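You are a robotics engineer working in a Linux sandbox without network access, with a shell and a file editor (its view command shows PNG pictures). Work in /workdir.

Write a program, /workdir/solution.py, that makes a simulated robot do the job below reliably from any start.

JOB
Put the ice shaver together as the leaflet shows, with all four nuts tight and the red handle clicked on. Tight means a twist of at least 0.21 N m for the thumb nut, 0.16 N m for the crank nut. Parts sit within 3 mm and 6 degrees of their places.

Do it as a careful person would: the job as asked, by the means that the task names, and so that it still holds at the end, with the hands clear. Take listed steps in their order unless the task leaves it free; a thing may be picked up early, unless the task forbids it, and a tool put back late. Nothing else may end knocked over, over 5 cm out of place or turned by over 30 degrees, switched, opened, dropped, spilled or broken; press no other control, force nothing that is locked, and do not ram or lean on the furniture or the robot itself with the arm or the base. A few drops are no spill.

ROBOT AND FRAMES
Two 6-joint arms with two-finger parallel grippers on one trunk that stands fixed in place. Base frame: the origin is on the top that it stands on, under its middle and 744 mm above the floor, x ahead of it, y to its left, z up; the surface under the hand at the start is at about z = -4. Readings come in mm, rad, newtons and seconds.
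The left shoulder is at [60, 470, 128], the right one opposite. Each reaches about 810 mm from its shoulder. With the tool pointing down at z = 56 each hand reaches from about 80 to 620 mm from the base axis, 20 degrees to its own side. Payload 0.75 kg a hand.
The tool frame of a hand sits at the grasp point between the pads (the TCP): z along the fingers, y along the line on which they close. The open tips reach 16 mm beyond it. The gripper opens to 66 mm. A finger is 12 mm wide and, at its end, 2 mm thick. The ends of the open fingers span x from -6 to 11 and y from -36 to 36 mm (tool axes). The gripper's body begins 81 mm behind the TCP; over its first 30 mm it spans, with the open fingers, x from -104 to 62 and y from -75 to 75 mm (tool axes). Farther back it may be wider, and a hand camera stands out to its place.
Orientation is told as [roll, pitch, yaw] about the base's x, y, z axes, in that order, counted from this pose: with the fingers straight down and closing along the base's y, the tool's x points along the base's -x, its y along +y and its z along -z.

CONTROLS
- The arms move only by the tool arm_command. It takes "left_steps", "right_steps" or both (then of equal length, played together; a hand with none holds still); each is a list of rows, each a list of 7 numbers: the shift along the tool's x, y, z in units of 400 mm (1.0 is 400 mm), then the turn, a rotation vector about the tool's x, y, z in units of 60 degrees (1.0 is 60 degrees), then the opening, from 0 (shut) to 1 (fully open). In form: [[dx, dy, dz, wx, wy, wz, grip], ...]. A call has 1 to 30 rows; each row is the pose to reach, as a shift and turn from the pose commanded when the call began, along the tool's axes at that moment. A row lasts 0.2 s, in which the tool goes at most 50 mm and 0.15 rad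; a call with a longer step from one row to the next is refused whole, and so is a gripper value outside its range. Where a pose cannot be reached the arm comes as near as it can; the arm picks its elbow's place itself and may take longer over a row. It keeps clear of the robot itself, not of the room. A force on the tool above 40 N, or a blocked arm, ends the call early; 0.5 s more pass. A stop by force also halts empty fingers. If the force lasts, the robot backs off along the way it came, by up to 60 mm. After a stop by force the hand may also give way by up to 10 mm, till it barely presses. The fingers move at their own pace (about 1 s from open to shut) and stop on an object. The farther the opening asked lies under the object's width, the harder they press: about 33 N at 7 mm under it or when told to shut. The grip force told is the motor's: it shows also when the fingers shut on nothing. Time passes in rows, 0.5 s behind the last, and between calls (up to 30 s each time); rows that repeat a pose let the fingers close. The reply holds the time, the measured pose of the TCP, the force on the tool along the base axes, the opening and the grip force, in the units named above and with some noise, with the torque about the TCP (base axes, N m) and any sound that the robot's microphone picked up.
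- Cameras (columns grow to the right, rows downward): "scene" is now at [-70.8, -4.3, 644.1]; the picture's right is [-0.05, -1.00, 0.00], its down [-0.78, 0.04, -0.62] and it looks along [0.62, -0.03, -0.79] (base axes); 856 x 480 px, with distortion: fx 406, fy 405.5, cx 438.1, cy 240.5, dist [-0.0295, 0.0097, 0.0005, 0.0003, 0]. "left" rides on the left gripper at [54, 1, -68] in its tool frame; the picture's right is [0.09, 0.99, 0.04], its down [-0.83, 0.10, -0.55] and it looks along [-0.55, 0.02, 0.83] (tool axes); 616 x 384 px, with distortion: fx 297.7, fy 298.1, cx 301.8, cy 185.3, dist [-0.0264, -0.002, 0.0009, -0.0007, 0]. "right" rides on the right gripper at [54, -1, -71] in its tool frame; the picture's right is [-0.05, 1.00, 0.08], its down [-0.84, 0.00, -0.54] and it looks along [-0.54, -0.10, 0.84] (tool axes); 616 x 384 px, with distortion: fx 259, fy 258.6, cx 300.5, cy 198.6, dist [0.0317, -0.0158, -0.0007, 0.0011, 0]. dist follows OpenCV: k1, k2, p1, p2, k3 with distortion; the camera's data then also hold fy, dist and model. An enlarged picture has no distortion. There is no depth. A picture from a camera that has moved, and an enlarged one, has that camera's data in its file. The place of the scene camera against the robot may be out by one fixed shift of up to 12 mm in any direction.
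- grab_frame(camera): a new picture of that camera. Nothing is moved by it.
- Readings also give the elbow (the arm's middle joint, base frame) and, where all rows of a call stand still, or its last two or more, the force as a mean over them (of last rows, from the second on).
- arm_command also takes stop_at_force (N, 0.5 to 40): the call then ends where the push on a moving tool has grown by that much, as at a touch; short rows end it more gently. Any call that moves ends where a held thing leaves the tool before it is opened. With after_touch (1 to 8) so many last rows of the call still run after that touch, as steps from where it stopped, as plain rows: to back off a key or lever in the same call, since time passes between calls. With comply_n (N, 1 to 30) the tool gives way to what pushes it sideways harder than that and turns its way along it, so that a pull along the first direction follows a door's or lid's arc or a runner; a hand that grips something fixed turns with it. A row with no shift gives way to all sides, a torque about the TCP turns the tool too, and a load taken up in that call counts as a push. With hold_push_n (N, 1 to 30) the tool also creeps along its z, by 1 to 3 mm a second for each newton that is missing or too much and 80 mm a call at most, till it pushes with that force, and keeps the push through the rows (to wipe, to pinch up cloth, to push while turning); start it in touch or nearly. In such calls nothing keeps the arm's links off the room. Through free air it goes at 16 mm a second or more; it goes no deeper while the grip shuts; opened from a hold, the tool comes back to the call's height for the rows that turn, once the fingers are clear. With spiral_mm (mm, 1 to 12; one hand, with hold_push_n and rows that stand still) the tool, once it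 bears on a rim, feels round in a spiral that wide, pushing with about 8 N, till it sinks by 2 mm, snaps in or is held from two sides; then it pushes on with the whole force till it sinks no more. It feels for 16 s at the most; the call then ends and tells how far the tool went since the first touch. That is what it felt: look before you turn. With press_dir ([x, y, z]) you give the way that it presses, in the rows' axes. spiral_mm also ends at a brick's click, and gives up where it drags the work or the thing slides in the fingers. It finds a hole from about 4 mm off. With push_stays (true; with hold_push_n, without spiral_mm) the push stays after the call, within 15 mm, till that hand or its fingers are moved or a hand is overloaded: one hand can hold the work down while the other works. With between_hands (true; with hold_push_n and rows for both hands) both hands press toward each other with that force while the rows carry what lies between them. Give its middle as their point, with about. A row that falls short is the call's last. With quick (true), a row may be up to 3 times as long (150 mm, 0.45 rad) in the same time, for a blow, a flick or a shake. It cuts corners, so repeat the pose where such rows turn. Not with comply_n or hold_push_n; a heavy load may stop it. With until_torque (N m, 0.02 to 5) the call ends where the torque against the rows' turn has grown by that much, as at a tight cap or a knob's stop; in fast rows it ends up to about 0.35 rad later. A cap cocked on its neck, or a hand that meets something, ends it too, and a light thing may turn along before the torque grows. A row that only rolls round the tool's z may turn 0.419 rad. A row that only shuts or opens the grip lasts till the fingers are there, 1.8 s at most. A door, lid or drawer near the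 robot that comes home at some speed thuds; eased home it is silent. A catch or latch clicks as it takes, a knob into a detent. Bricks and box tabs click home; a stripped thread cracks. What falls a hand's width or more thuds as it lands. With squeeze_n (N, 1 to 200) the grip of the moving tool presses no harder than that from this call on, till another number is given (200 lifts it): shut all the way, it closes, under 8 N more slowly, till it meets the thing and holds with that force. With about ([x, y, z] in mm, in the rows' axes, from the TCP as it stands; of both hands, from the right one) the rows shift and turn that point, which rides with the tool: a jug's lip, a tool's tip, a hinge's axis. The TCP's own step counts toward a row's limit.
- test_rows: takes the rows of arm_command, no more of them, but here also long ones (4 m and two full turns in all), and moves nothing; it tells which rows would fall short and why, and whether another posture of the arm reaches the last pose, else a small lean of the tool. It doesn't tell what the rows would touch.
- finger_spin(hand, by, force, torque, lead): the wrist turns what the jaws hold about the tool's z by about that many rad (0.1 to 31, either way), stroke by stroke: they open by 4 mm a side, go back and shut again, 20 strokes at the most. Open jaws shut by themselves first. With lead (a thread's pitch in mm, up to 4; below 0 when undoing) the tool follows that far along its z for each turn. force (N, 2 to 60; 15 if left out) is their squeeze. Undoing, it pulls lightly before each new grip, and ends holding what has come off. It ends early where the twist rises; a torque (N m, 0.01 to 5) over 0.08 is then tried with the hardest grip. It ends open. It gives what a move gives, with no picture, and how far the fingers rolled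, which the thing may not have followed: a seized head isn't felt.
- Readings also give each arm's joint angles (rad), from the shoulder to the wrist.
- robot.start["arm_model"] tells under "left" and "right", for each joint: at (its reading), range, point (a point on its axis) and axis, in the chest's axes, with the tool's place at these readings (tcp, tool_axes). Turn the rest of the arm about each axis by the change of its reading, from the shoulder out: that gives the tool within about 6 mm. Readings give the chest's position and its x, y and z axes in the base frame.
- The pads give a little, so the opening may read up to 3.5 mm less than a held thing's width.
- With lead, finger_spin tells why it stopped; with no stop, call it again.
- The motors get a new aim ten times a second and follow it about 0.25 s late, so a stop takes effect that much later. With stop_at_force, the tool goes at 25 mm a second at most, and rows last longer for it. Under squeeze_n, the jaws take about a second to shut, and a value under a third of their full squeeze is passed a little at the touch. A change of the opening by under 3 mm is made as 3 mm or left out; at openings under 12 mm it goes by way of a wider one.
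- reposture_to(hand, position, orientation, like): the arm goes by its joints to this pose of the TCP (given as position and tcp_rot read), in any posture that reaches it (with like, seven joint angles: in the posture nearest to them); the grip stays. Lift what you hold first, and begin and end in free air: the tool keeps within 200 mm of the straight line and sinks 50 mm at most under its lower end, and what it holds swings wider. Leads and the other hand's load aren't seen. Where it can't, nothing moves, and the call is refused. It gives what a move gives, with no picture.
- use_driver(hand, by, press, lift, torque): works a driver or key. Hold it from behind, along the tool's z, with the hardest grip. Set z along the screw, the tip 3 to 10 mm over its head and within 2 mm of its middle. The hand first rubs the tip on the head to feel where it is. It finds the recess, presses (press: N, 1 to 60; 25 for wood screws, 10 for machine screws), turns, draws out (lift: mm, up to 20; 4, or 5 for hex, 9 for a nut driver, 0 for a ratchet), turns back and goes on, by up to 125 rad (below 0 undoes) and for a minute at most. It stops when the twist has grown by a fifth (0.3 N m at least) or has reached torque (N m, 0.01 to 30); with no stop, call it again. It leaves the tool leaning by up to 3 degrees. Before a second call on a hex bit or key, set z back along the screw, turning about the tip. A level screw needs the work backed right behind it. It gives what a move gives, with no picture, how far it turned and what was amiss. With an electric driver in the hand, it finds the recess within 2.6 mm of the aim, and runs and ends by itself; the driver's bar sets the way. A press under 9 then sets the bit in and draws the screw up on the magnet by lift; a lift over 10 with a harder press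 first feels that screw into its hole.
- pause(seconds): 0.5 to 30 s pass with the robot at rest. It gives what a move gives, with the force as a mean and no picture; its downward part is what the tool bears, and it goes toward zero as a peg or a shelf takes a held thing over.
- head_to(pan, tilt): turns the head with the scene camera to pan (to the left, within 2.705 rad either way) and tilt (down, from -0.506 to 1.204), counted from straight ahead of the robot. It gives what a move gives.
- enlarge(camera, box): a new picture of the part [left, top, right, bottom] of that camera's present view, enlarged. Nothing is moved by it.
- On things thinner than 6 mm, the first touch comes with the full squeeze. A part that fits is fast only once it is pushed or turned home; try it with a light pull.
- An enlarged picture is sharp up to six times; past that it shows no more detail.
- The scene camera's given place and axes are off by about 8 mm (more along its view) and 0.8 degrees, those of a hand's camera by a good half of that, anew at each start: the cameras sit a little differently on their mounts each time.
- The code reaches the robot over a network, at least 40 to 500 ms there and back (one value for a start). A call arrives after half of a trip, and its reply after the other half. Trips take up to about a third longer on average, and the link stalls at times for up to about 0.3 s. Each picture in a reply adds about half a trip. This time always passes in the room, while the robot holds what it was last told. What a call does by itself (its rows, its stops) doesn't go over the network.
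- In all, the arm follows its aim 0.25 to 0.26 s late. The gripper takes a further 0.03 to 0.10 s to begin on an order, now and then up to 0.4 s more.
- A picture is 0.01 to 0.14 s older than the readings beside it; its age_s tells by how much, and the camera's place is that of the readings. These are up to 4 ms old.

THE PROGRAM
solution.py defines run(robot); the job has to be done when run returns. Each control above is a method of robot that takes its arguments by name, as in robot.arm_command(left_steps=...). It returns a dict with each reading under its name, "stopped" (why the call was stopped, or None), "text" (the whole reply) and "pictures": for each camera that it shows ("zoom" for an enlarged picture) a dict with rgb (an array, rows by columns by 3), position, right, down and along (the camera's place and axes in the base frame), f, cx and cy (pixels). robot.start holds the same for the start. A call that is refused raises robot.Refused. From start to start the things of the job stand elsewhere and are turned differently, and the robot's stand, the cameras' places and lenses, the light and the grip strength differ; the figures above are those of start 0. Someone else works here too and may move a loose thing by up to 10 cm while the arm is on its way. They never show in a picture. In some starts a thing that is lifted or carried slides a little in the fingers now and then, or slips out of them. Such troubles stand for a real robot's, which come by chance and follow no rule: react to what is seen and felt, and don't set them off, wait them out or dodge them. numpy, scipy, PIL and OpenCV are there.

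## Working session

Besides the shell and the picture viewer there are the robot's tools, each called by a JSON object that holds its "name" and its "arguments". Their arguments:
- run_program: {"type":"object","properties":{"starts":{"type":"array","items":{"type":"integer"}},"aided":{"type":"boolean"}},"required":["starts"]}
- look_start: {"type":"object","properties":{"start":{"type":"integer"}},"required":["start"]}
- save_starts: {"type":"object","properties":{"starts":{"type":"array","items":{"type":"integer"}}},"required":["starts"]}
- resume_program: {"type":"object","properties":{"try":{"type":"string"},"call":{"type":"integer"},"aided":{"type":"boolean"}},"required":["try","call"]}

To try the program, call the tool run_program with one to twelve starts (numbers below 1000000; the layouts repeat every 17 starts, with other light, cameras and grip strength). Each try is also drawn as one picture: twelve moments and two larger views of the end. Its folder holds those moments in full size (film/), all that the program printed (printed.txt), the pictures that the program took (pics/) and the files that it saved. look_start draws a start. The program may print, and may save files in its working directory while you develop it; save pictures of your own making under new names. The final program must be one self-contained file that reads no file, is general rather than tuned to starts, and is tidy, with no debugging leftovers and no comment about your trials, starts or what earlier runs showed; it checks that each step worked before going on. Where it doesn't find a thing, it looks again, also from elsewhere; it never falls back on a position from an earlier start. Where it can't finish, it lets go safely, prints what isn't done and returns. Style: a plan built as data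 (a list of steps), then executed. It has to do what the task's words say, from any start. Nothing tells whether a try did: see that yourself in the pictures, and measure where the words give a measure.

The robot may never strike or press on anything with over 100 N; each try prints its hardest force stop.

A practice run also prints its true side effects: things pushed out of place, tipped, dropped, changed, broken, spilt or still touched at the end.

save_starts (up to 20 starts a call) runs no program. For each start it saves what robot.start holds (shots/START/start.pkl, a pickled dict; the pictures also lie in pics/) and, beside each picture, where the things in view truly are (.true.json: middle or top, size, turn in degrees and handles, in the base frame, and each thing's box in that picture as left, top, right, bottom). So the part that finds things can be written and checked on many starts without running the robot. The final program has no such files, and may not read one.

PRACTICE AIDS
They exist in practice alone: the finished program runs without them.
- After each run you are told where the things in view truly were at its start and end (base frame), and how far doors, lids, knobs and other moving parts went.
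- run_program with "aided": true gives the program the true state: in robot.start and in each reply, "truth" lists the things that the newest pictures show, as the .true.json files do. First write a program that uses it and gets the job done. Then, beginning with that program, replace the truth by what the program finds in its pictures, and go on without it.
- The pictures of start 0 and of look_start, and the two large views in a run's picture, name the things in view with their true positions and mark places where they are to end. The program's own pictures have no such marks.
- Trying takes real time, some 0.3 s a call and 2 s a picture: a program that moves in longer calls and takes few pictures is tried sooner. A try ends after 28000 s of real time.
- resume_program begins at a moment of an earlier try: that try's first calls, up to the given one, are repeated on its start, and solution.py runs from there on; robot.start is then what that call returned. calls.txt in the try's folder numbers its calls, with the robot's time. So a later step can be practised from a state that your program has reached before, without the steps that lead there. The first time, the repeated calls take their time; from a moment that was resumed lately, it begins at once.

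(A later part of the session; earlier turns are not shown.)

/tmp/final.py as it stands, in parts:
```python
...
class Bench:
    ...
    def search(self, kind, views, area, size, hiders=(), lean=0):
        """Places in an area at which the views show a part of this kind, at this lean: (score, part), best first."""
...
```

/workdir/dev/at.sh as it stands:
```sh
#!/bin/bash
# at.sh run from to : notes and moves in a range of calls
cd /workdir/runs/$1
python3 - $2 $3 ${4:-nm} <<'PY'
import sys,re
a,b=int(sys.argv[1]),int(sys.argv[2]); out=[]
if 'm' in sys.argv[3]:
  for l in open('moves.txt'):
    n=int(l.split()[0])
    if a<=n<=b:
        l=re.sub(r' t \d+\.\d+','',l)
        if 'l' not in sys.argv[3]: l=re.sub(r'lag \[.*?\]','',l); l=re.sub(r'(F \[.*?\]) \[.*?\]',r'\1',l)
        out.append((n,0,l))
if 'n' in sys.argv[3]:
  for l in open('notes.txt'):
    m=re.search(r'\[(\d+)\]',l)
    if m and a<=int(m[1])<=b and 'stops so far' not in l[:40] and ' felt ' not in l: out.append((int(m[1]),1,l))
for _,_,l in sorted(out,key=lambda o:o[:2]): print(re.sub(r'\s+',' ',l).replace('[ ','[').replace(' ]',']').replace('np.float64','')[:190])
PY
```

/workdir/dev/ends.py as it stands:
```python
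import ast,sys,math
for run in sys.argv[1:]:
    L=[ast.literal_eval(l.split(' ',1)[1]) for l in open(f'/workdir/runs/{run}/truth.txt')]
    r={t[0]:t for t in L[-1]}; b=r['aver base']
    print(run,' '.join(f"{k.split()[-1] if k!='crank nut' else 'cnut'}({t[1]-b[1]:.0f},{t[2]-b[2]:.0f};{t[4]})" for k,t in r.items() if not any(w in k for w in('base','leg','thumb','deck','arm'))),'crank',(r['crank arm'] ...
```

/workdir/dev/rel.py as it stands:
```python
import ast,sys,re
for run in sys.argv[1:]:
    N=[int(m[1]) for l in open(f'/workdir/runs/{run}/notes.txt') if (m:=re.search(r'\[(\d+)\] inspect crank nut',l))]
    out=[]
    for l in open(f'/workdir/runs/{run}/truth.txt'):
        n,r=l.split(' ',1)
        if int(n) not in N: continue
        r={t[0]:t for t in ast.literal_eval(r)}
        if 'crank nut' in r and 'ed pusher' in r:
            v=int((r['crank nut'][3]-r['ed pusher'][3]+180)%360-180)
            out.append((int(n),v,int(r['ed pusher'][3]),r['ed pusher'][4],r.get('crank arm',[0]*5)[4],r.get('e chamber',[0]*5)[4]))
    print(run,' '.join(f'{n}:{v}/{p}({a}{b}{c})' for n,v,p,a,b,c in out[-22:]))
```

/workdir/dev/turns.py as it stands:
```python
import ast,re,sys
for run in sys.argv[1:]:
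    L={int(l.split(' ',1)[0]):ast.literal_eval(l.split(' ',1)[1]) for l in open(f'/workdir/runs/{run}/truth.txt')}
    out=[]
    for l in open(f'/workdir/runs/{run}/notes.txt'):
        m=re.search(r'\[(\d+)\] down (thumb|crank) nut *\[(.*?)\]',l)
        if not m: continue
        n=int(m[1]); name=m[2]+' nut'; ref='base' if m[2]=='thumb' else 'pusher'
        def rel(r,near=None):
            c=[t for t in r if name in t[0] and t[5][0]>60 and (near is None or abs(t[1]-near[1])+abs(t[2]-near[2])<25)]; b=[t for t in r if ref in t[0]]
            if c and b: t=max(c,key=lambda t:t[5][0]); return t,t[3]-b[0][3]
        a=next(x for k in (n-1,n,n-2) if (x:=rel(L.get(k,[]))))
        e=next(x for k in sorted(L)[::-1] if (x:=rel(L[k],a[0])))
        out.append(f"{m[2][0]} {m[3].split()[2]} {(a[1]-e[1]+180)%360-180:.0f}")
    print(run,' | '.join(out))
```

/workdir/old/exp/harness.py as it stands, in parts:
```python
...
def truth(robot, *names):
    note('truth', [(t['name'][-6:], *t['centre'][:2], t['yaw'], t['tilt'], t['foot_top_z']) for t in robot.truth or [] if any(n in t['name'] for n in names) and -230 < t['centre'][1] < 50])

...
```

```bash
cd /workdir; R=$(ls runs | grep ^056); python3 dev/ends.py $R; python3 dev/rel.py $R | cut -c1-520; python3 dev/turns.py $R; for r in $R; do grep "pinched" runs/$r/notes.txt | head -1; done
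```

```text
056_start104 cup(0,0;0) disc(1,0;0) chamber(1,-1;0) pusher(0,-1;2) head(0,-1;0) bush(0,-1;0) cnut(-1,0;2) crank -3.0 3
056_start105 cup(0,0;0) disc(2,1;0) chamber(1,-1;0) pusher(0,-1;2) head(0,-1;0) bush(-1,-1;0) cnut(-2,0;2) crank -1.0 3
056_start107 cup(0,0;0) disc(1,-1;0) chamber(0,0;0) pusher(0,0;2) head(0,0;0) bush(0,0;0) cnut(1,-1;2) crank 132.0 3
056_start108 cup(0,1;0) disc(1,-1;0) chamber(1,-1;0) pusher(1,-1;2) head(1,-1;0) bush(0,-1;0) cnut(-1,-1;2) crank 0.0 3
056_start109 cup(2,0;0) disc(1,1;0) chamber(1,-1;0) pusher(1,-1;2) head(1,0;0) bush(1,0;0) cnut(-1,0;2) crank -2.0 2
056_start111 cup(0,1;0) disc(1,1;0) chamber(1,0;0) pusher(1,0;2) head(1,0;0) bush(1,0;0) cnut(0,1;2) crank 0.0 3
056_start112 cup(1,2;0) disc(-1,0;0) chamber(-2,0;0) pusher(-2,0;2) head(-2,-1;0) bush(-2,-1;0) cnut(-3,-2;2) crank 104.0 3
056_start113 cup(1,1;0) disc(0,-1;0) chamber(1,-1;0) pusher(1,-2;1) head(1,-2;0) bush(1,-2;0) cnut(0,-1;1) crank -1.0 2
056_start114 cup(0,0;0) disc(1,0;0) chamber(1,-1;0) pusher(1,-1;2) head(0,-1;0) bush(1,-1;0) cnut(0,0;2) crank 0.0 3
056_start115 cup(1,2;0) disc(1,0;0) chamber(1,-1;0) pusher(1,-1;2) head(1,-1;0) bush(0,-1;0) cnut(-1,-1;2) handle(-68,23;2) crank 0.0 2
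056_start118 cup(-1,0;0) disc(73,-201;0) chamber(77,-304;0) pusher(77,-371;0) head(1,-284;0) bush(8,-197;0) cnut(-76,218;0) crank 135.0 0
056_start2 cup(-1,1;0) disc(0,1;0) chamber(0,-1;0) pusher(0,-1;2) head(0,-1;0) bush(0,0;1) cnut(-1,1;2) crank -1.0 3
056_start104 1441:108/131(120) 1502:108/135(240) 1509:108/135(240) 1519:-177/134(230) 1530:-103/134(230) 1541:-27/134(230) 1553:48/133(230) 1565:122/135(230) 1574:-163/134(230) 1583:-86/133(230) 1592:-9/131(230) 1603:-17/-139(230) 1612:-17/-50(230) 1621:-17/178(230) 1650:-17/169(230)
056_start105 1704:-154/81(231) 1713:106/79(231) 1722:5/76(131) 1730:-96/75(130) 1738:163/72(231) 1746:62/70(131) 1754:-39/68(231) 1763:-140/65(231) 1771:122/60(231) 1780:20/57(231) 1788:-79/54(131) 1797:179/52(131) 1805:78/51(231) 1813:-24/49(231) 1822:-126/48(230) 1830:132/47(130) 1839:31/45(130) 1847:-41/23(230) 1855:-43/-76(230) 1864:-44/-179(220) 1873:-44/115(230) 1935:-53/67(230)
056_start107 1402:-31/-70(230) 1472:-31/-72(250) 1479:-31/-72(250) 1491:45/-74(240) 1500:124/-75(240) 1510:-158/-76(240) 1520:-81/-79(240) 1531:-3/-81(240) 1541:71/-81(240) 1551:-106/-172(230)
056_start108 1513:57/-79(020) 1576:57/-79(240) 1583:57/-79(240) 1593:131/-83(140) 1603:-150/-84(130) 1613:-74/-86(130) 1622:7/-88(130) 1631:82/-90(130) 1640:160/-91(120) 1649:-112/-104(120) 1658:-113/-24(120) 1666:-113/-156(120) 1795:-123/94(230) 1925:-125/34(341)
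056_start109 1419:80/-88(030) 1487:80/-89(240) 1494:80/-89(240) 1505:-136/-90(140) 1519:15/-91(140) 1530:163/-92(130) 1541:-50/-94(230) 1552:93/-95(130) 1562:-125/-97(130) 1573:21/-98(130) 1587:172/-100(130) 1598:-40/-102(130) 1609:171/-156(230) 1620:165/3(220) 1632:165/152(120) 1643:166/-58(120) 1679:163/-94(120)
056_start111 1460:132/25(020) 1515:132/24(130) 1522:132/24(130) 1534:-148/16(020) 1546:-73/15(020) 1557:5/11(120) 1568:81/9(130) 1578:157/7(130) 1589:-127/4(130) 1600:-49/1(130) 1610:156/-129(120) 1620:156/-50(120) 1629:156/64(120) 1700:151/-41(120)
056_start112 1438:88/-142(130) 1512:88/-143(140) 1519:91/-143(130) 1530:168/-145(130) 1540:-116/-146(130) 1553:-41/-147(130) 1564:35/-148(130) 1577:110/-150(130) 1591:-174/-152(130) 1602:-96/-155(230) 1612:98/137(230) 1625:98/-103(130) 1638:98/16(220) 1650:98/-56(220)
056_start113 1420:4/31(120) 1480:4/32(230) 1487:4/32(230) 1496:79/28(130) 1506:157/24(130) 1517:-122/18(130) 1527:-46/15(130) 1538:30/15(130) 1547:106/14(130) 1556:-82/-79(220) 1565:-83/13(120) 1573:-83/173(120) 1632:-87/140(120)
056_start114 1366:-3/-159(120) 1434:-3/-155(240) 1441:0/-154(341) 1454:80/-158(240) 1464:155/-159(240) 1474:-128/-159(240) 1484:-53/-160(240) 1493:24/-161(240) 1502:98/-162(240) 1511:175/-162(240) 1521:-51/156(341) 1532:-54/-103(341) 1541:-54/133(330) 1671:-58/59(341) 1703:-58/51(341)
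056_start115 1678:65/-87(120) 1689:-63/-89(120) 1699:167/-91(120) 1748:168/-92(120) 1755:168/-92(120) 1764:45/-102(120) 1773:-78/-110(020) 1782:152/-113(120) 1791:23/-115(120) 1800:-107/-117(120) 1809:126/-122(120) 1818:-3/-125(120) 1827:-125/-136(020) 1837:108/-139(020) 1846:-21/-142(120) 1856:-50/116(120) 1866:-50/-5(120) 1875:-51/-126(120) 1885:-51/114(120) 1893:-50/30(120) 1991:-58/-29(341) 2096:-59/-80(341)
056_start118 
056_start2 1412:109/134(130) 1483:109/133(140) 1490:108/134(140) 1504:-176/132(240) 1516:-102/132(240) 1526:-27/131(240) 1540:46/131(230) 1550:122/130(230) 1561:-163/129(230) 1572:-87/130(230) 1582:-9/129(230) 1591:-24/-132(230) 1602:-24/-48(230) 1612:-25/-164(220) 1655:-25/167(120)
056_start104 t 8.26 133 | t 8.34 135 | t 8.29 135 | c 6.37 125
056_start105 t 6.52 16 | t 6.85 14 | t 6.43 15 | c 6.82 -13
056_start107 t 7.67 177 | t 7.72 177 | t 7.65 176 | c 4.69 83
056_start108 t 8.59 73 | t 8.73 75 | t 8.69 73 | c 4.72 -179
056_start109 t 8.35 64 | t 8.19 66 | t 8.57 67 | c 6.2 -83
056_start111 t 6.28 1 | t 6.1 2 | t 6.19 2 | c 5.44 -19
056_start112 t 7.08 -46 | t 6.92 -43 | t 6.7 -42 | c 5.36 -5
056_start113 t 9.53 91 | t 9.25 95 | t 9.97 96 | c 5.27 91
056_start114 t 7.24 -124 | t 7.28 -121 | t 7.65 -122 | c 5.96 55
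056_start115 t 6.45 104 | t 6.41 98 | t 6.34 103 | c 5.9 171
056_start118 
056_start2 t 8.2 134 | t 8.34 133 | t 8.39 136 | c 6.09 134
  [1496] pinched 50.12 32.7
  [1623] pinched 50.16 30.6
  [1466] pinched 49.56 24.6
  [1570] pinched 50.15 28.4
  [1481] pinched 50.32 29.9
  [1509] pinched 49.31 33.2
  [1506] pinched 49.0 31.8
  [1474] pinched 49.83 33.0
  [1428] pinched 50.38 24.0
  [1604] pinched 49.9 26.8
  [1478] pinched 50.13 33.1
```

```bash
cd /workdir; for s in 104 105 108 109 111 113 114 2; do echo == $s; awk '/STATE click the handle/{p=1} p' runs/056_start$s/notes.txt | grep "felt\|inspect" | awk '/felt/{printf "%s ", $4; f=1; next} f{printf "| "; f=0}' | cut -c1-700; echo; done; dev/at.sh 056_start115 1695 1712 m
```

```text
== 104
0.17 0.15 0.39 0.36 0.38 0.38 0.42 0.47 0.53 | 

== 105
0.16 0.19 0.28 0.27 0.28 0.32 0.36 0.3 0.37 0.35 0.31 0.37 0.42 0.43 0.45 0.37 0.31 0.4 0.42 0.33 0.19 0.33 0.45 0.48 0.45 | 

== 108
0.19 0.22 0.23 0.2 0.22 0.25 0.14 0.11 0.13 0.22 0.17 0.22 0.19 0.22 0.24 0.21 0.24 0.25 0.29 0.26 0.25 0.34 0.27 0.35 0.38 0.38 0.4 0.36 0.35 0.36 0.32 0.31 0.32 0.27 0.25 0.17 0.12 0.19 0.38 0.35 0.37 0.42 0.37 0.37 0.39 0.32 0.33 0.27 0.26 0.24 0.22 0.16 0.17 0.35 0.32 0.41 0.38 0.36 0.38 | 0.22 0.18 0.12 0.32 0.33 0.31 0.41 0.43 0.4 0.39 0.33 0.37 0.32 0.24 0.27 0.27 0.2 0.15 0.15 0.36 0.32 0.42 0.4 0.39 0.4 0.42 0.36 0.33 0.28 0.34 0.28 0.27 0.26 0.24 0.16 0.1 0.37 0.34 0.38 0.34 0.33 0.39 0.37 0.23 0.31 0.32 0.28 0.26 0.19 0.12 0.23 0.32 0.33 0.41 0.34 0.35 0.38 0.41 0.35 | 

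== 109
0.13 0.21 0.2 0.29 0.33 0.29 0.32 0.32 0.35 0.46 0.43 0.45 | 

== 111
0.07 0.2 0.17 0.17 0.24 0.08 0.16 0.17 0.15 0.12 0.15 0.18 0.22 0.18 0.18 0.2 0.28 0.23 0.18 0.25 0.27 0.44 0.34 0.33 0.27 0.42 0.42 0.45 0.46 0.5 | 

== 113
0.11 0.24 0.32 0.41 0.33 0.43 0.41 0.38 0.39 0.34 0.37 0.41 0.39 0.3 0.31 0.34 0.27 0.25 0.19 0.29 0.44 0.4 0.46 0.45 | 

== 114
0.2 0.33 0.32 0.38 0.41 0.41 0.38 0.37 0.41 0.37 0.32 0.4 0.4 0.3 0.4 0.33 0.37 0.39 0.4 0.41 0.42 0.37 0.36 0.32 0.38 0.29 0.28 0.33 0.3 0.27 0.25 0.22 0.18 0.07 0.33 0.36 0.41 0.44 0.44 0.36 0.41 0.47 0.4 0.44 0.35 0.29 0.34 0.3 0.26 0.2 0.16 0.26 0.38 0.43 0.36 0.41 0.42 0.33 0.35 | 0.26 0.2 0.2 0.18 0.36 0.33 0.37 0.47 0.42 0.47 | 

== 2
0.1 0.41 0.38 0.35 0.4 0.41 0.41 0.47 0.44 0.37 0.37 0.37 0.43 0.46 0.51 | 

1695 right 1 tip [371.9 -58.3 210.1] q [1. 0.77 0.52 -0.15 1.84 1.12] F [-5.2 -10. -5.5] 34.8 grip 
1696 right 20 tip [370.7 -56.9 208.5] q [0.94 0.77 0.53 0.04 1.82 -1.2] F [-4.9 -6. -3.5] 34.8 follow 
1700 right 2 tip [373.6 -60. 209.5] q [0.94 0.77 0.52 0.02 1.84 -1.2] F [-1.4 -3.8 -1.5] 34.8 trim 
1701 right 2 tip [373.3 -60.3 214.9] q [0.94 0.77 0.5 0.02 1.85 -1.2] F [-10. -12.9 -6.8] 34.8 trim 
1702 right 2 tip [372.8 -59.2 217.3] q [0.94 0.77 0.49 0.02 1.86 -1.2] F [-2.3 -4.6 -2.1] 34.8 trim 
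1703 right 1 tip [372.2 -58.9 218.7] q [0.94 0.77 0.49 0.02 1.86 -1.19] F [3.1 3.3 2.5] 0.0 grip 
1704 right 1 tip [372.2 -58.9 218.7] q [0.94 0.77 0.49 0.02 1.86 -1.19] F [3.2 4.1 2.8] 0.0 ease 
1705 right 1 tip [372.6 -58.2 218.9] q [0.94 0.77 0.48 0.02 1.86 -1.19] F [5.4 7.4 5.2] 10.1 grip 
1706 left 1 tip [303.6 -49.4 204.3] q [-0.85 0.54 1.67 -2.13 1.03 -2.32] F [0.5 -1.2 -0.7] 48.2 ease 
1707 left 1 tip [303.7 -49.5 204.3] q [-0.85 0.54 1.67 -2.14 1.03 -2.32] F [-0.1 -1.2 0.2] 57.1 grip 
1708 left 1 tip [303.7 -49.5 204.3] q [-0.85 0.54 1.67 -2.14 1.03 -2.32] F [0.8 -0.4 -0.2] 57.1 ease 
1709 left 1 tip [303. -49.4 203.2] q [-0.85 0.54 1.67 -2.13 1.03 -2.32] F [0.7 -0.5 -1.2] 66.0 grip 
1710 left 8 tip [312.2 8.9 203.7] q [-0.73 0.44 1.82 -2.05 1.14 -2.31] F [5.1 -6.5 -2.7] 66.0 follow 
1711 left 3 tip [312. 8.7 268.4] q [-0.73 0.32 1.74 -1.95 1.07 -2.53] F [-0.5 -0.2 -4.2] 66.0 follow 
```

```bash
cd /workdir; ls runs | tr '\n' ' '; echo; for r in $(ls runs); do if grep -q "STATE tighten the crank nut" runs/$r/notes.txt 2>/dev/null && grep -q "down thumb" runs/$r/notes.txt && [ -f runs/$r/truth.txt ]; then python3 dev/turns.py $r 2>/dev/null; fi; done; ls dev exp old
```

```text
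002_start0 003_start16 004_start16 005_start16 005_start3 005_start5 006_start16 006_start3 006_start5 007_start16 008_start0 008_start1 008_start10 008_start11 008_start2 008_start3 008_start4 008_start5 008_start6 008_start7 008_start8 008_start9 009_start16 010_start16 011_start16 012_start16 013_start16 014_start16 015_start16 015_start3 016_start16 017_start16 018_start16 019_start16 020_start16 021_start16 022_start16 023_start16 024_start16 025_start16 026_start16 027_start16 028_start16 029_start16 030_start16 031_start16 032_start16 033_start16 034_start16 035_start16 036_start16 037_start16 038_start16 039_start16 040_start16 041_start16 042_start16 043_start16 044_start16 045_start16 046_start16 047_start0 047_start15 047_start4 047_start7 048_start7 049_start0 049_start11 049_start13 049_start14 049_start15 049_start3 049_start4 049_start7 049_start8 050_start14 051_start14 052_start11 052_start18 053_start0 053_start1 053_start10 053_start11 053_start2 053_start3 053_start4 053_start5 053_start6 053_start7 053_start8 053_start9 054_start103 054_start104 054_start105 054_start107 054_start108 054_start109 054_start111 054_start112 054_start113 054_start114 054_start115 054_start118 055_start0 055_start1 055_start2 055_start3 055_start4 055_start6 055_start7 055_start8 056_start104 056_start105 056_start107 056_start108 056_start109 056_start111 056_start112 056_start113 056_start114 056_start115 056_start118 056_start2 
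049_start0 t 6.23 60 | t 6.39 63 | t 6.43 60 | c 4.69 151
049_start13 t 6.15 101 | t 6.62 99 | t 6.32 117 | c 5.68 168
049_start14 t 6.41 71 | t 6.48 75 | t 7.01 68 | c 4.48 -25
049_start15 t 6.7 93 | t 6.54 93 | t 6.81 92 | c 4.67 -12
049_start3 t 6.66 17 | t 6.51 10 | t 7. 15 | c 7.56 -15
049_start4 t 6.44 -147 | t 6.69 -143 | t 6.53 -145 | c 5.29 161
049_start7 t 8.33 64 | t 8.4 66 | t 8.34 65 | c 6.18 -87
049_start8 t 7.92 132 | t 7.69 133 | t 7.99 134 | c 5.09 104
052_start18 t 8.72 156 | t 8.74 157 | t 8.52 155 | c 5.52 108
056_start104 t 8.26 133 | t 8.34 135 | t 8.29 135 | c 6.37 125
056_start105 t 6.52 16 | t 6.85 14 | t 6.43 15 | c 6.82 -13
056_start108 t 8.59 73 | t 8.73 75 | t 8.69 73 | c 4.72 -179
056_start109 t 8.35 64 | t 8.19 66 | t 8.57 67 | c 6.2 -83
056_start111 t 6.28 1 | t 6.1 2 | t 6.19 2 | c 5.44 -19
056_start113 t 9.53 91 | t 9.25 95 | t 9.97 96 | c 5.27 91
056_start114 t 7.24 -124 | t 7.28 -121 | t 7.65 -122 | c 5.96 55
056_start115 t 6.45 104 | t 6.41 98 | t 6.34 103 | c 5.9 171
056_start2 t 8.2 134 | t 8.34 133 | t 8.39 136 | c 6.09 134
dev:
a.jpg
a.png
an1.py
an2.py
an3.py
at.sh
b.jpg
b.png
bodies.pkl
build.sh
c.png
cal.py
cal16.pkl
cal3.pkl
cal5.pkl
dry.py
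dryfall.py
ends.py
fall.py
falls.sh
fc.py
fd.py
felt.py
final.py
fing.py
fp.py
last.sh
leaf.py
load.py
m0.png
m1.png
mont.py
nut.py
ov.py
post.py
reach.py
rel.py
screws.py
stiff.py
sub.py
sv.py
t.py
tools.py
top.py
track.py
tray.py
turns.py
x0.py

exp:
drop.py
harness.py
probe.py
r.py
survey_log.py

old:
exp
src
src_049
src_052
src_053
src_054
src_056
```

```bash
cd /workdir; cat src/20_shapes.py | sed -n 60,140p; cat src/25_parts.py
```

```text
        for x, y, r, z in self.rings:
            out = round_about(r)
            pieces.append((out * r + (x, y, z), np.c_[-out[:, 1], out[:, 0], out[:, 2]]))
        for x, y, r0, z0, r1, z1 in self.walls:
            d = eye - (x, y, z0)
            reach = (r0 + (r1 - r0) / (z1 - z0) * d[2]) / max(norm(d[:2]), 1e-6)
            for side in (-1, 1):
                if abs(reach) < 0.95:
                    a = np.arctan2(d[1], d[0]) + side * np.arccos(reach)
                    out = np.array([np.cos(a), np.sin(a), 0])
                    straight(out * r0 + (x, y, z0), out * r1 + (x, y, z1))
                else:
                    pieces.append((np.zeros((0, 3)), np.zeros((0, 3))))
        for a, b in self.lines:
            straight(a, b)
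        for r, z, bend, low, high in self.domes:
            out = round_about(8 * (r + bend))
            d = eye - (out * r + UP * z)
            across, height = (d * out).sum(1), d[:, 2]
            spread = np.arccos(np.minimum(bend / np.hypot(across, height), 1))
            slope = np.concatenate([wrap(np.arctan2(height, across) + s * spread) for s in (-1, 1)])
            out = np.vstack([out, out])
            normal = out * np.cos(slope)[:, None] + np.outer(np.sin(slope), UP)
            P = out * r + UP * z + bend * normal
            way = np.cumsum(np.minimum(norm(P - np.roll(P, 1, 0)), gap)) // gap
            keep = (slope > low) & (slope < high) & (way != np.roll(way, 1))
            pieces.append((P[keep], unit(np.cross(normal, eye - P))[keep]))
        edge = np.concatenate([np.full(len(P), i) for i, (P, _) in enumerate(pieces)])
        return np.vstack([P for P, _ in pieces]), np.vstack([t for _, t in pieces]), edge

    def hides(self, P, eye, shrink=0.25):
        """Which of the points lie behind or inside this shape."""
        d = eye - P
        hidden = np.zeros(len(P), bool)
        rise = np.where(np.abs(d[:, 2]) < 1e-6, 1e-6, d[:, 2])
        flat = d[:, 0] ** 2 + d[:, 1] ** 2 + 1e-9
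        for x, y, bore, r, z0, z1 in self.tubes:
            ta, tb = (z0 + shrink - P[:, 2]) / rise, (z1 - shrink - P[:, 2]) / rise
            t0, t1 = np.maximum(np.minimum(ta, tb), 0), np.minimum(np.maximum(ta, tb), 1)
            px, py = P[:, 0] - x, P[:, 1] - y
            b, c = px * d[:, 0] + py * d[:, 1], px * px + py * py
            near, first, last = ((flat * t + 2 * b) * t + c for t in (np.clip(-b / flat, t0, t1), t0, t1))
            inner = (bore + shrink) ** 2 if bore else -1
            hidden |= (t0 < t1) & (near < (r - shrink) ** 2) & (np.maximum(first, last) > inner)
        for planes in self.blocks:
            outside, rate = P @ planes[:, :3].T + planes[:, 3] + shrink, d @ planes[:, :3].T + 1e-12
            t = -outside / rate
            hidden |= np.where(rate < 0, t, 0).max(1).clip(0) < np.where(rate > 0, t, 1).min(1).clip(None, 1)
        return hidden

    def distance(self, P):
        """How far each point lies outside the shape."""
        least = np.full(len(P), np.inf)
        for x, y, bore, r, z0, z1 in self.tubes:
            radius = np.hypot(P[:, 0] - x, P[:, 1] - y)
            across = np.maximum(radius - r, bore - radius) if bore else radius - r
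            height = np.maximum(P[:, 2] - z1, z0 - P[:, 2])
            least = np.minimum(least, np.hypot(across.clip(0), height.clip(0)) + np.maximum(across, height).clip(None, 0))
        for planes in self.blocks:
            least = np.minimum(least, (P @ planes[:, :3].T + planes[:, 3]).max(1))
        return least

    def points(self):
        return np.vstack([self.outline(np.array(eye), 6.0)[0] for eye in ((500.0, 0, 20), (0, 500.0, 20))])


def circle(count):
    a = np.linspace(0, 2 * np.pi, count, endpoint=False)
    return np.c_[np.cos(a), np.sin(a), 0 * a]


def box(xs, ys, zs):
    return np.array([(x, y, z) for x in xs for y in ys for z in zs], float)


# ---------------------------------------------------------------- the parts (mm, at nominal size)

ROD_CIRCLE = 74.0
ROD_ANGLES = np.radians([90, 210, 330])
RODS = [(ROD_CIRCLE * np.cos(a), ROD_CIRCLE * np.sin(a)) for a in ROD_ANGLES]
PIN = (75.0, 0.0)
TRAY = 8.0
PLATE = 15.0


def base_shape():
    shape = Shape().solid(94, 0, 12).solid(91, 0, 15).dome(91.1, 11, 4, -0.1, 1.5)
    shape.drum(34, 15, 20, 30.5).ring(29.5, 18).ring(29.5, 15).solid(31, 14, 18, 29.5)
    for at in RODS:
        shape.wall(3.9, 15, 3.9, 115, at).solid(3.9, 12, 116, 0, at)
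        shape.ring(3.9, 15, at).ring(3.9, 104.3, at).ring(2.95, 116.8, at)
    return shape


def deck_shape():
    shape = Shape().drum(46, 0, 8, 23).ring(23, 8).ring(23, 0).drum(34, 8, 26, 29.7).ring(31.5, 26).ring(29.7, 8)
    for a, at in zip(ROD_ANGLES, RODS):
        T = upright((0, 0, 0), a)
        shape.drum(14, 0, 8, 4.7, at).ring(4.7, 8, at).block(carry(T, box((40, 66), (-11, 11), (0, 8.6))))
        for y in (-11, 11):
            for z in (0, 8):
                shape.line(*carry(T, [(45, y, z), (65, y, z)]))
    return shape


def crank_shape():
    shape = Shape().drum(12, 0, 20, 4.5).ring(4.4, 20).pin(3.3, 10, 28, PIN).block(box((10, 83), (-7, 7), (2, 10)))
    for y, z in ((6.8, 2.3), (6.8, 9.8)):
        shape.line((11, -y, z), (82, -y, z)).line((11, y, z), (82, y, z)).line((76 + y, -6, z), (76 + y, 6, z))
    return shape


def cup_shape():
    shape = Shape().ring(30.2, 52).ring(29.4, 52).wall(28.2, 2, 30.2, 52).dome(26.2, 2, 2, -1.5, 0)
    return shape.solid(27, 0, 1.5).solid(28.2, 1, 20, 27.5).solid(28.9, 19, 37, 28.2).solid(29.6, 36, 52, 28.95)


def chamber_shape():
    return Shape(opaque=False).ring(28.7, 2).ring(29, 61.6).ring(25.2, 61.5).wall(29, 2, 29, 62).solid(29, 0, 62, 25.3)


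def handle_shape():
    shape = Shape().ring(8.8, 0).wall(8.8, 0, 8.8, 22).solid(8.8, 0, 40).solid(12, 26, 38)
    return shape.dome(3, 32.9, 10.5, 0, 1.3).dome(7.4, 26.5, 6, -1.1, 0)


def nut_shape(bore, knurls=0):
    shape = Shape().drum(13.8, 4, 15, bore).drum(9, 0, 4, bore).ring(bore, 15).ring(bore + 1, 0)
    for out in circle(knurls) * 13.8:
        shape.line(out + UP * 5, out + UP * 14)
    return shape


def tray_shape(depth, width):
    """The rim of a tray."""
    shape, corners = Shape(), box((-depth / 2, depth / 2), (-width / 2, width / 2), (0,))[[0, 1, 3, 2]]
    for a, b in zip(corners, np.roll(corners, 1, 0)):
        foot = np.array([a, b, a - 4 * np.sign(a), b - 4 * np.sign(b)])
        shape.block(np.vstack([foot, foot + UP * 14])).line(a, b).line(a + UP * 14, b + UP * 14)
    return shape


SHAPES = {
    "left tray": tray_shape(250, 290),
    "right tray": tray_shape(220, 270),
    "base": base_shape(),
    "cup": cup_shape(),
    "leg": Shape().drum(10, 0, 80, 4.5).ring(4.5, 78.5).ring(4.5, 1.5),
    "deck": deck_shape(),
    "thumb nut": nut_shape(4.25),
    "disc": Shape().drum(29, 0, 3).drum(5.95, 3, 15.1),
    "chamber": chamber_shape(),
    "pusher": Shape().drum(24.25, 7.9, 13.4).pin(7, 13.4, 84).pin(4.35, 84, 101.7).pin(2.8, 101.7, 112.8),
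    "head": Shape().drum(29, 6.7, 22, 10).drum(24.8, 1.8, 6.7, 10).ring(11.5, 22).ring(10.3, 20.5),
    "bush": Shape().drum(15, 13, 23, 7.3).drum(9.9, 1, 13, 7.3).ring(7.3, 23).ring(8.3, 0),
    "crank": crank_shape(),
    "crank nut": nut_shape(3.25),
    "handle": handle_shape(),
}
LYING_SHAPES = {**SHAPES, "thumb nut": nut_shape(4.25, 20), "crank nut": nut_shape(3.25, 20)}

# What the hands keep clear of: the pegs on which parts wait, the leaflet behind one tray and the wall beside the other.
FIXTURES = {
    "leg": Shape().solid(4, 0, 17),
    "bush": Shape().solid(6.5, 0, 15),
    "handle": Shape().solid(3, 0, 14),
    "pusher": Shape().solid(22, -3, 8, 18),
    "crank": Shape().block(box((21, 29), (-20, 20), (-7, 2))).block(box((64, 72), (-20, 20), (-7, 2))),
    "left tray": Shape().block(np.vstack([box((150, 400), (-170, 300), (0,)), box((215, 400), (-170, 300), (300,))])),
    "right tray": Shape().block(box((-300, 300), (-400, -245), (0, 400))),
}

Looks = namedtuple("Looks", "count colour patch level period")
LOOKS = {
    "base": Looks(1, "teal", (55, 15), 0, 120),
    "cup": Looks(1, None, (0, 0), TRAY, 0),
    "leg": Looks(3, "pale", (8, 80), TRAY, 0),
    "deck": Looks(1, "teal", (40, 8), TRAY, 120),
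    "thumb nut": Looks(3, "yellow", (10, 15), TRAY, 0),
    "disc": Looks(1, "pale", (25, 3), TRAY, 0),
    "chamber": Looks(1, None, (0, 0), TRAY, 0),
    "pusher": Looks(1, "pale", (18, 13), TRAY + 3, 0),
    "head": Looks(1, "teal", (20, 22), TRAY, 0),
    "bush": Looks(1, "yellow", (11, 23), TRAY, 0),
    "crank": Looks(1, "pale", (8, 20), TRAY + 7, 360),
    "crank nut": Looks(1, "black", (10, 15), TRAY, 0),
    "handle": Looks(1, "red", (8, 32), TRAY, 0),
}

LEANING = ("pusher", "crank", "handle")

# A standing part is taken with the fingertips at a height, this far off its axis, and tilted by no more than this.
Hold = namedtuple("Hold", "width height offset tilt")
HOLDS = {
    "cup": Hold(1, 37, 29.4, 30),
    "leg": Hold(20, 60, 0, 20),
    "deck": Hold(4.3, 11, 31.85, 40),
    "thumb nut": Hold(28, 4.5, 0, 30),
    "disc": Hold(12, 5, 0, 20),
    "chamber": Hold(58, 46, 0, 30),
    "pusher": Hold(14, 68, 0, 40),
    "head": Hold(58, 9.5, 0, 40),
    "bush": Hold(30, 16, 0, 40),
    "crank": Hold(24, 11.5, 0, 40),
    "crank nut": Hold(28, 4.5, 0, 30),
    "handle": Hold(27, 24, 0, 40),
}

# A fallen part lies at one of its rests. It is taken by the waist and let go at one of its drops (leans in degrees).
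Waist = namedtuple("Waist", "width height offset rests drops")
WAISTS = {
    "cup": Waist(59, 37, 0, (88, 180), (0, 15, 88, 180)),
    "leg": Waist(20, 62, 0, (90,), (0, 90)),
    "thumb nut": Waist(28, 5.5, 0, (90, 180), (0, 15, 30, 90, 100, 180)),
    "disc": Waist(58, 1.5, 0, (152,), (60, 72, 152)),
    "chamber": Waist(58, 42, 0, (90,), (0, 15, 90)),
    "pusher": Waist(14, 64, 0, (102,), (0, 102)),
    "head": Waist(58, 12, 0, (90, 180), (0, 20, 40, 90, 180)),
    "bush": Waist(30, 13.5, 0, (68, 90, 180), (0, 12, 68, 90, 100, 180)),
    "crank nut": Waist(28, 5.5, 0, (90, 180), (0, 15, 30, 90, 100, 180)),
    "handle": Waist(27, 30, 0, (80,), (0, 80)),
}
```

```bash
cd /workdir; python3 - <<'E'
import json,glob,numpy as np
S={}
for n in range(17):
    fs=glob.glob(f'shots/{n}/**/*scene*.true.json',recursive=True)
    t=json.load(open(fs[0])); t=t if isinstance(t,list) else t.get('things',t)
    b=[x for x in t if 'base' in x['name']][0]
    S[n]=b['size']
print(S)
D=[(0,61,151,49),(13,100,168,49),(14,71,-25,49),(15,93,-12,49),(3,15,-15,49),(4,-145,161,49),(7,65,-87,49),(8,133,104,49),(1,156,108,52),(2,134,125,56),(3,15,-13,56),(6,74,-179,56),(7,66,-83,56),(9,2,-19,56),(11,94,91,56),(12,-122,55,56),(13,102,171,56),(2,134,134,56),(5,177,83,56),(10,-44,-5,56)]
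s=np.array([max(S[d[0]][:2])/190 for d in D]); t=np.array([d[1] for d in D]); c=np.array([d[2] for d in D])
w=lambda a:(a+180)%360-180
best=max((abs(np.exp(1j*np.radians(t-A*s)).mean()),A) for A in range(0,5000,5)); print(best)
A=best[1]; b=np.degrees(np.angle(np.exp(1j*np.radians(t-A*s)).mean())); s2=s+w(t-A*s-b)/A; print(b,np.round(s2-s,4))
best=max((abs(np.exp(1j*np.radians(c-B*s2)).mean()),B) for B in range(0,5000,5)); print(best)
B=best[1]; b=np.degrees(np.angle(np.exp(1j*np.radians(c-B*s2)).mean())); print(b)
for d,x,r in sorted(zip(D,s2,w(c-B*s2-b)),key=lambda k:k[1]): print(d,round(x,4),round(r,1))
E
```

```text
{0: [184.0, 184.0, 114.0], 1: [203.0, 203.0, 125.0], 2: [198.0, 198.0, 122.0], 3: [204.0, 204.0, 126.0], 4: [178.0, 178.0, 110.0], 5: [180.0, 180.0, 111.0], 6: [184.0, 184.0, 114.0], 7: [205.0, 205.0, 127.0], 8: [185.0, 185.0, 114.0], 9: [184.0, 184.0, 114.0], 10: [181.0, 181.0, 111.0], 11: [200.0, 200.0, 123.0], 12: [197.0, 197.0, 121.0], 13: [183.0, 183.0, 113.0], 14: [193.0, 193.0, 119.0], 15: [192.0, 192.0, 118.0], 16: [190.0, 190.0, 117.0]}
(np.float64(0.48147780242386157), 0)
91.6082642076402 [-inf  inf -inf  inf -inf  inf -inf  inf  inf  inf -inf -inf -inf -inf
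  inf  inf  inf  inf  inf -inf]
(np.float64(nan), 0)
nan
(0, 61, 151, 49) -inf nan
(14, 71, -25, 49) -inf nan
(3, 15, -15, 49) -inf nan
(7, 65, -87, 49) -inf nan
(3, 15, -13, 56) -inf nan
(6, 74, -179, 56) -inf nan
(7, 66, -83, 56) -inf nan
(9, 2, -19, 56) -inf nan
(10, -44, -5, 56) -inf nan
(13, 100, 168, 49) inf nan
(15, 93, -12, 49) inf nan
(4, -145, 161, 49) inf nan
(8, 133, 104, 49) inf nan
(1, 156, 108, 52) inf nan
(2, 134, 125, 56) inf nan
(11, 94, 91, 56) inf nan
(12, -122, 55, 56) inf nan
(13, 102, 171, 56) inf nan
(2, 134, 134, 56) inf nan
(5, 177, 83, 56) inf nan<stdin>:13: RuntimeWarning: divide by zero encountered in divide
<stdin>:14: RuntimeWarning: invalid value encountered in multiply
<stdin>:14: RuntimeWarning: invalid value encountered in exp
<stdin>:15: RuntimeWarning: invalid value encountered in multiply
<stdin>:16: RuntimeWarning: invalid value encountered in multiply
```

```bash
cd /workdir; cat > dev/total.py <<'E'
import ast,re,sys
for run in sys.argv[1:]:
    L={int(l.split(' ',1)[0]):ast.literal_eval(l.split(' ',1)[1]) for l in open(f'/workdir/runs/{run}/truth.txt')}
    out=[]
    for l in open(f'/workdir/runs/{run}/notes.txt'):
        m=re.search(r'\[(\d+)\] down (thumb|crank) nut *\[(.*?)\]',l)
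        if not m: continue
        n=int(m[1]); name=m[2]+' nut'; ref='base' if m[2]=='thumb' else 'pusher'
        def rel(r,near=None):
            c=[t for t in r if name in t[0] and t[5][0]>60 and (near is None or abs(t[1]-near[1])+abs(t[2]-near[2])<25)]; b=[t for t in r if ref in t[0]]
            if c and b: t=max(c,key=lambda t:t[5][0]); return t,t[3]-b[0][3]
        a=next(x for k in (n-1,n,n-2) if (x:=rel(L.get(k,[]))))
        tot=0; last=a[1]
        for k in sorted(L):
            if k>n and (x:=rel(L[k],a[0])):
                tot+=(last-x[1]+30)%360-30; last=x[1]
        out.append(f"{m[2][0]} {m[3].split()[2]} {tot:.0f}")
    print(run,' | '.join(out))
E
python3 dev/total.py 049_start{0,13,14,15,3,4,7,8} 052_start18 $(ls runs | grep ^056 | grep -v 118)
```

```text
049_start0 t 6.23 1860 | t 6.39 1863 | t 6.43 1860 | c 4.69 1951
049_start13 t 6.15 1901 | t 6.62 1899 | t 6.32 1917 | c 5.68 2328
049_start14 t 6.41 1871 | t 6.48 1875 | t 7.01 1868 | c 4.48 1775
049_start15 t 6.7 1893 | t 6.54 1893 | t 6.81 1892 | c 4.67 1788
049_start3 t 6.66 1817 | t 6.51 1810 | t 7. 1815 | c 7.56 2505
049_start4 t 6.44 2013 | t 6.69 2017 | t 6.53 2015 | c 5.29 2321
049_start7 t 8.33 2224 | t 8.4 2226 | t 8.34 2225 | c 6.18 2073
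049_start8 t 7.92 2292 | t 7.69 2293 | t 7.99 2294 | c 5.09 1904
052_start18 t 8.72 2316 | t 8.74 2317 | t 8.52 2315 | c 5.52 1908
056_start104 t 8.26 2293 | t 8.34 2295 | t 8.29 2295 | c 6.37 2285
056_start105 t 6.52 1816 | t 6.85 1814 | t 6.43 1815 | c 6.82 2507
056_start107 t 7.67 2337 | t 7.72 2337 | t 7.65 2336 | c 4.69 1883
056_start108 t 8.59 2593 | t 8.73 2595 | t 8.69 2593 | c 4.72 1981
056_start109 t 8.35 2224 | t 8.19 2226 | t 8.57 2227 | c 6.2 2077
056_start111 t 6.28 1801 | t 6.1 1802 | t 6.19 1802 | c 5.44 2141
056_start112 t 7.08 2114 | t 6.92 2117 | t 6.7 2118 | c 5.36 2155
056_start113 t 9.53 2611 | t 9.25 2615 | t 9.97 2616 | c 5.27 1891
056_start114 t 7.24 2036 | t 7.28 2039 | t 7.65 2038 | c 5.96 2215
056_start115 t 6.45 1904 | t 6.41 1898 | t 6.34 1903 | c 5.9 2331
056_start2 t 8.2 2294 | t 8.34 2293 | t 8.39 2296 | c 6.09 2294
```

```bash
cd /workdir; for n in $(seq 24 46); do r=runs/0${n}_start16; echo "== $n: $(awk '/^def run\(robot\)/{s=""} {s=s" "$0} END{print s}' $r/solution.py | sed 's/  */ /g' | cut -c18-330)"; done
```

```text
== 24: robot = Proxy(robot); F = restore(robot,'/workdir/runs/022_start16/state425.pkl'); B=F.bench; h,part,seat=F.cur try: def arc(T,a,drop=0,pace=.3,**o): n=int(abs(a)/pace)+1 return h.follow([h.joints_for(about(seat.p,T,a*k/n,drop*k/n)) for k in range(1,n+1)],quick=True,**o) def tell(w): h.view(); note(w,carry(inver
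== 25: robot = Proxy(robot); F = restore(robot,'/workdir/runs/022_start16/state425.pkl'); B=F.bench; h,part,seat=F.cur try: def arc(T,a,drop=0,pace=.3,**o): n=int(abs(a)/pace)+1 return h.follow([h.joints_for(about(seat.p,T,a*k/n,drop*k/n)) for k in range(1,n+1)],quick=True,**o) def tell(w): h.view(); note(w,carry(inver
== 26: robot = Proxy(robot); F = restore(robot,'/workdir/runs/025_start16/state490.pkl'); B=F.bench; h,part,seat=F.cur try: def arc(T,a,drop=0,pace=.3,**o): n=int(abs(a)/pace)+1 return h.follow([h.joints_for(about(seat.p,T,a*k/n,drop*k/n)) for k in range(1,n+1)],quick=True,**o) def tell(w): h.view(); note(w,carry(inver
== 27: robot = Proxy(robot); F = restore(robot,'/workdir/runs/025_start16/state490.pkl'); B=F.bench; h,part,seat=F.cur try: part.T=seat.T.copy(); st=F.stroke_for(h,part,seat.p,F.left.bodies); note(np.degrees(st)); F.tighten(h,part,seat,st,.21); h.held=part; F.release(h,B.base); part.fitted=True nut(F,'thumb nut',(*RODS
== 28: robot = Proxy(robot); F = restore(robot,'/workdir/runs/025_start16/state490.pkl'); B=F.bench; h,part,seat=F.cur try: part.T=seat.T.copy(); st=F.stroke_for(h,part,seat.p,F.left.bodies); note(np.degrees(st)); F.tighten(h,part,seat,st,.21); h.held=part; F.release(h,B.base); part.fitted=True nut(F,'thumb nut',(*RODS
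== 29: robot = Proxy(robot); F = restore(robot,'/workdir/runs/028_start16/state561.pkl'); B=F.bench; h,part,seat=F.cur try: note(B.size) F.screw(F.g, seat, F.stroke, 1.25, .21); h.held=part; F.release(h,B.base); part.fitted=True; keep(F,'nut2') nut(F,'thumb nut',(*RODS[1],103),14,1.25,.21) finish(F,*put(F,'disc',(0,0,1
== 30: robot = Proxy(robot); F = restore(robot,'/workdir/runs/029_start16/state981.pkl'); B=F.bench try: finish(F,*put(F,'pusher',(0,0,110.1),(58,50)),2) finish(F,*put(F,'head',(0,0,161.3),(64,7)),3) finish(F,*put(F,'bush',(0,0,170.3),(55,26,13)),4) finish(F,*put(F,'crank',(0,0,194),(31,19)),3) except Exception as e: n
== 31: robot = Proxy(robot); F = restore(robot,'/workdir/runs/030_start16/state1066.pkl'); B=F.bench try: finish(F,*put(F,'bush',(0,0,171.5),(55,26,13)),4) finish(F,*put(F,'crank',(0,0,197),(29,18)),3) except Exception as e: note(traceback.format_exc()[-600:])
== 32: robot = Proxy(robot); F = restore(robot,'/workdir/runs/030_start16/state1066.pkl'); B=F.bench F.mounted, F.grasp, F.shunned = {}, None, []; del F.cur try: for step in PLAN[-5:]: step.action(F, *step.arguments); keep(F, step.name) except Exception as e: note(True, traceback.format_exc()[-600:])
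== 33: robot = Proxy(robot); F = restore(robot,'/workdir/runs/030_start16/state1066.pkl'); B=F.bench F.mounted, F.grasp, F.shunned = {}, None, []; del F.cur wd=Fitter.work_down def hook(s,h,goal,within=1.8): if h.held.p[2]-s.seat(BUSH)[2,3]<25: keep(s,'bush'); raise StopIteration return wd(s,h,goal,within) Fitter.work_
== 34: robot = Proxy(robot); F = restore(robot,'/workdir/runs/033_start16/state1107.pkl'); B=F.bench h=F.right; part=h.held goal=lambda z: raised(carrying_pose(part,F.seat(BUSH),F.grasp.put_yaw),z) miss=lambda: part.p-F.seat(BUSH)[:3,3] try: for off in ((0,0),(.6,.6),(-.6,-.6),(.6,-.6)): for method in 'AB': pt=part.T[:
== 35: robot = Proxy(robot); F = restore(robot,'/workdir/runs/033_start16/state1107.pkl'); B=F.bench h=F.right; part=h.held goal=lambda z: raised(carrying_pose(part,F.seat(BUSH),F.grasp.put_yaw),z) miss=lambda: part.p-F.seat(BUSH)[:3,3] try: pt=part.T[:3,3]; h.trim(goal(0),pt,.4); h.dip(goal(9),pt); note(True,miss()) o
== 36: robot = Proxy(robot); F = restore(robot,'/workdir/runs/033_start16/state1107.pkl'); B=F.bench h=F.right; part=h.held goal=lambda z: raised(carrying_pose(part,F.seat(BUSH),F.grasp.put_yaw),z) try: F.work_down(h,goal(9),3); F.mounted[BUSH]=part; F.release(h,B.base) for step in PLAN[-7:]: step.action(F, *step.argum
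== 37: robot = Proxy(robot); F = restore(robot,'/workdir/runs/036_start16/state1211.pkl'); B=F.bench ins=Fitter.inspect def hook(s,*a): try: return ins(s,*a) finally: note(True,tr(robot,'pusher','crank')) if CALLS[0]>1310: raise StopIteration Fitter.inspect=hook try: for step in PLAN[-4:]: step.action(F, *step.argument
== 38: robot = Proxy(robot); F = restore(robot,'/workdir/runs/037_start16/state1267.pkl'); B=F.bench try: place=CRANK_NUT; hand, part = F.right, F.mounted[place] crank=B.fitted('crank'); crank.attach(None); crank.T=upright(crank.p,np.radians(174)); crank.attach(B.base) B.parts.remove(crank); F.seat=lambda p,g=None,s=up
== 39: robot = Proxy(robot); F = restore(robot,'/workdir/runs/037_start16/state1267.pkl'); B=F.bench try: place=CRANK_NUT; hand, part = F.right, F.mounted[place] F.find_crank(hand) stroke = F.stroke_for(hand, part, F.seat(place)[:3, 3]); whole = stroke.first - stroke.last def grip_at(yaw): return holding_pose(part, np.
== 40: robot = Proxy(robot); F = restore(robot,'/workdir/runs/036_start16/state1162.pkl'); B=F.bench try: for step in PLAN[-5:-1]: step.action(F, *step.arguments); keep(F, step.name); note(True,tr(robot,'pusher','crank')) except Exception as e: note(True, traceback.format_exc()[-400:])
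== 41: robot = Proxy(robot); F = restore(robot,'/workdir/runs/036_start16/state1162.pkl'); B=F.bench try: for step in PLAN[-5:-1]: step.action(F, *step.arguments); keep(F, step.name); note(True,tr(robot,'pusher','crank')) except Exception as e: note(True, traceback.format_exc()[-400:])
== 42: robot = Proxy(robot); F = restore(robot,'/workdir/runs/041_start16/state1324.pkl'); B=F.bench try: place=CRANK_NUT; hand, part = F.right, F.mounted[place] stroke = F.stroke_for(hand, part, F.seat(place)[:3, 3]); whole = stroke.first - stroke.last def grip_at(yaw): return holding_pose(part, np.r_[F.seat(place)[:2
== 43: robot = Proxy(robot); F = restore(robot,'/workdir/runs/042_start16/state1500.pkl'); B=F.bench try: place=CRANK_NUT; hand, part = F.right, F.mounted[place] stroke = Stroke(*np.radians([6.,106.41,-2.45])); whole = stroke.first - stroke.last def grip_at(yaw): return holding_pose(part, np.r_[F.seat(place)[:2, 3], pa
== 44: robot = Proxy(robot); F = restore(robot,'/workdir/runs/043_start16/state1576.pkl'); B=F.bench try: place=CRANK_NUT; hand, part = F.right, F.mounted[place]; L=F.left stroke = Stroke(*np.radians([6.,106.41,-2.45])); whole = stroke.first - stroke.last def grip_at(yaw): return holding_pose(part, np.r_[F.seat(place)[
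== 45: robot = Proxy(robot); F = restore(robot,'/workdir/runs/043_start16/state1576.pkl'); B=F.bench try: place=CRANK_NUT; hand, part = F.right, F.mounted[place]; L=F.left stroke = Stroke(*np.radians([6.,106.41,-2.45])); whole = stroke.first - stroke.last def grip_at(yaw): return holding_pose(part, np.r_[F.seat(place)[
== 46: def fix(F): F.pinch,F.snaps=None,0 for h in F.hands: h.snaps=0 resume(robot,'041_start16/state1303.pkl','click',fix=fix)
```

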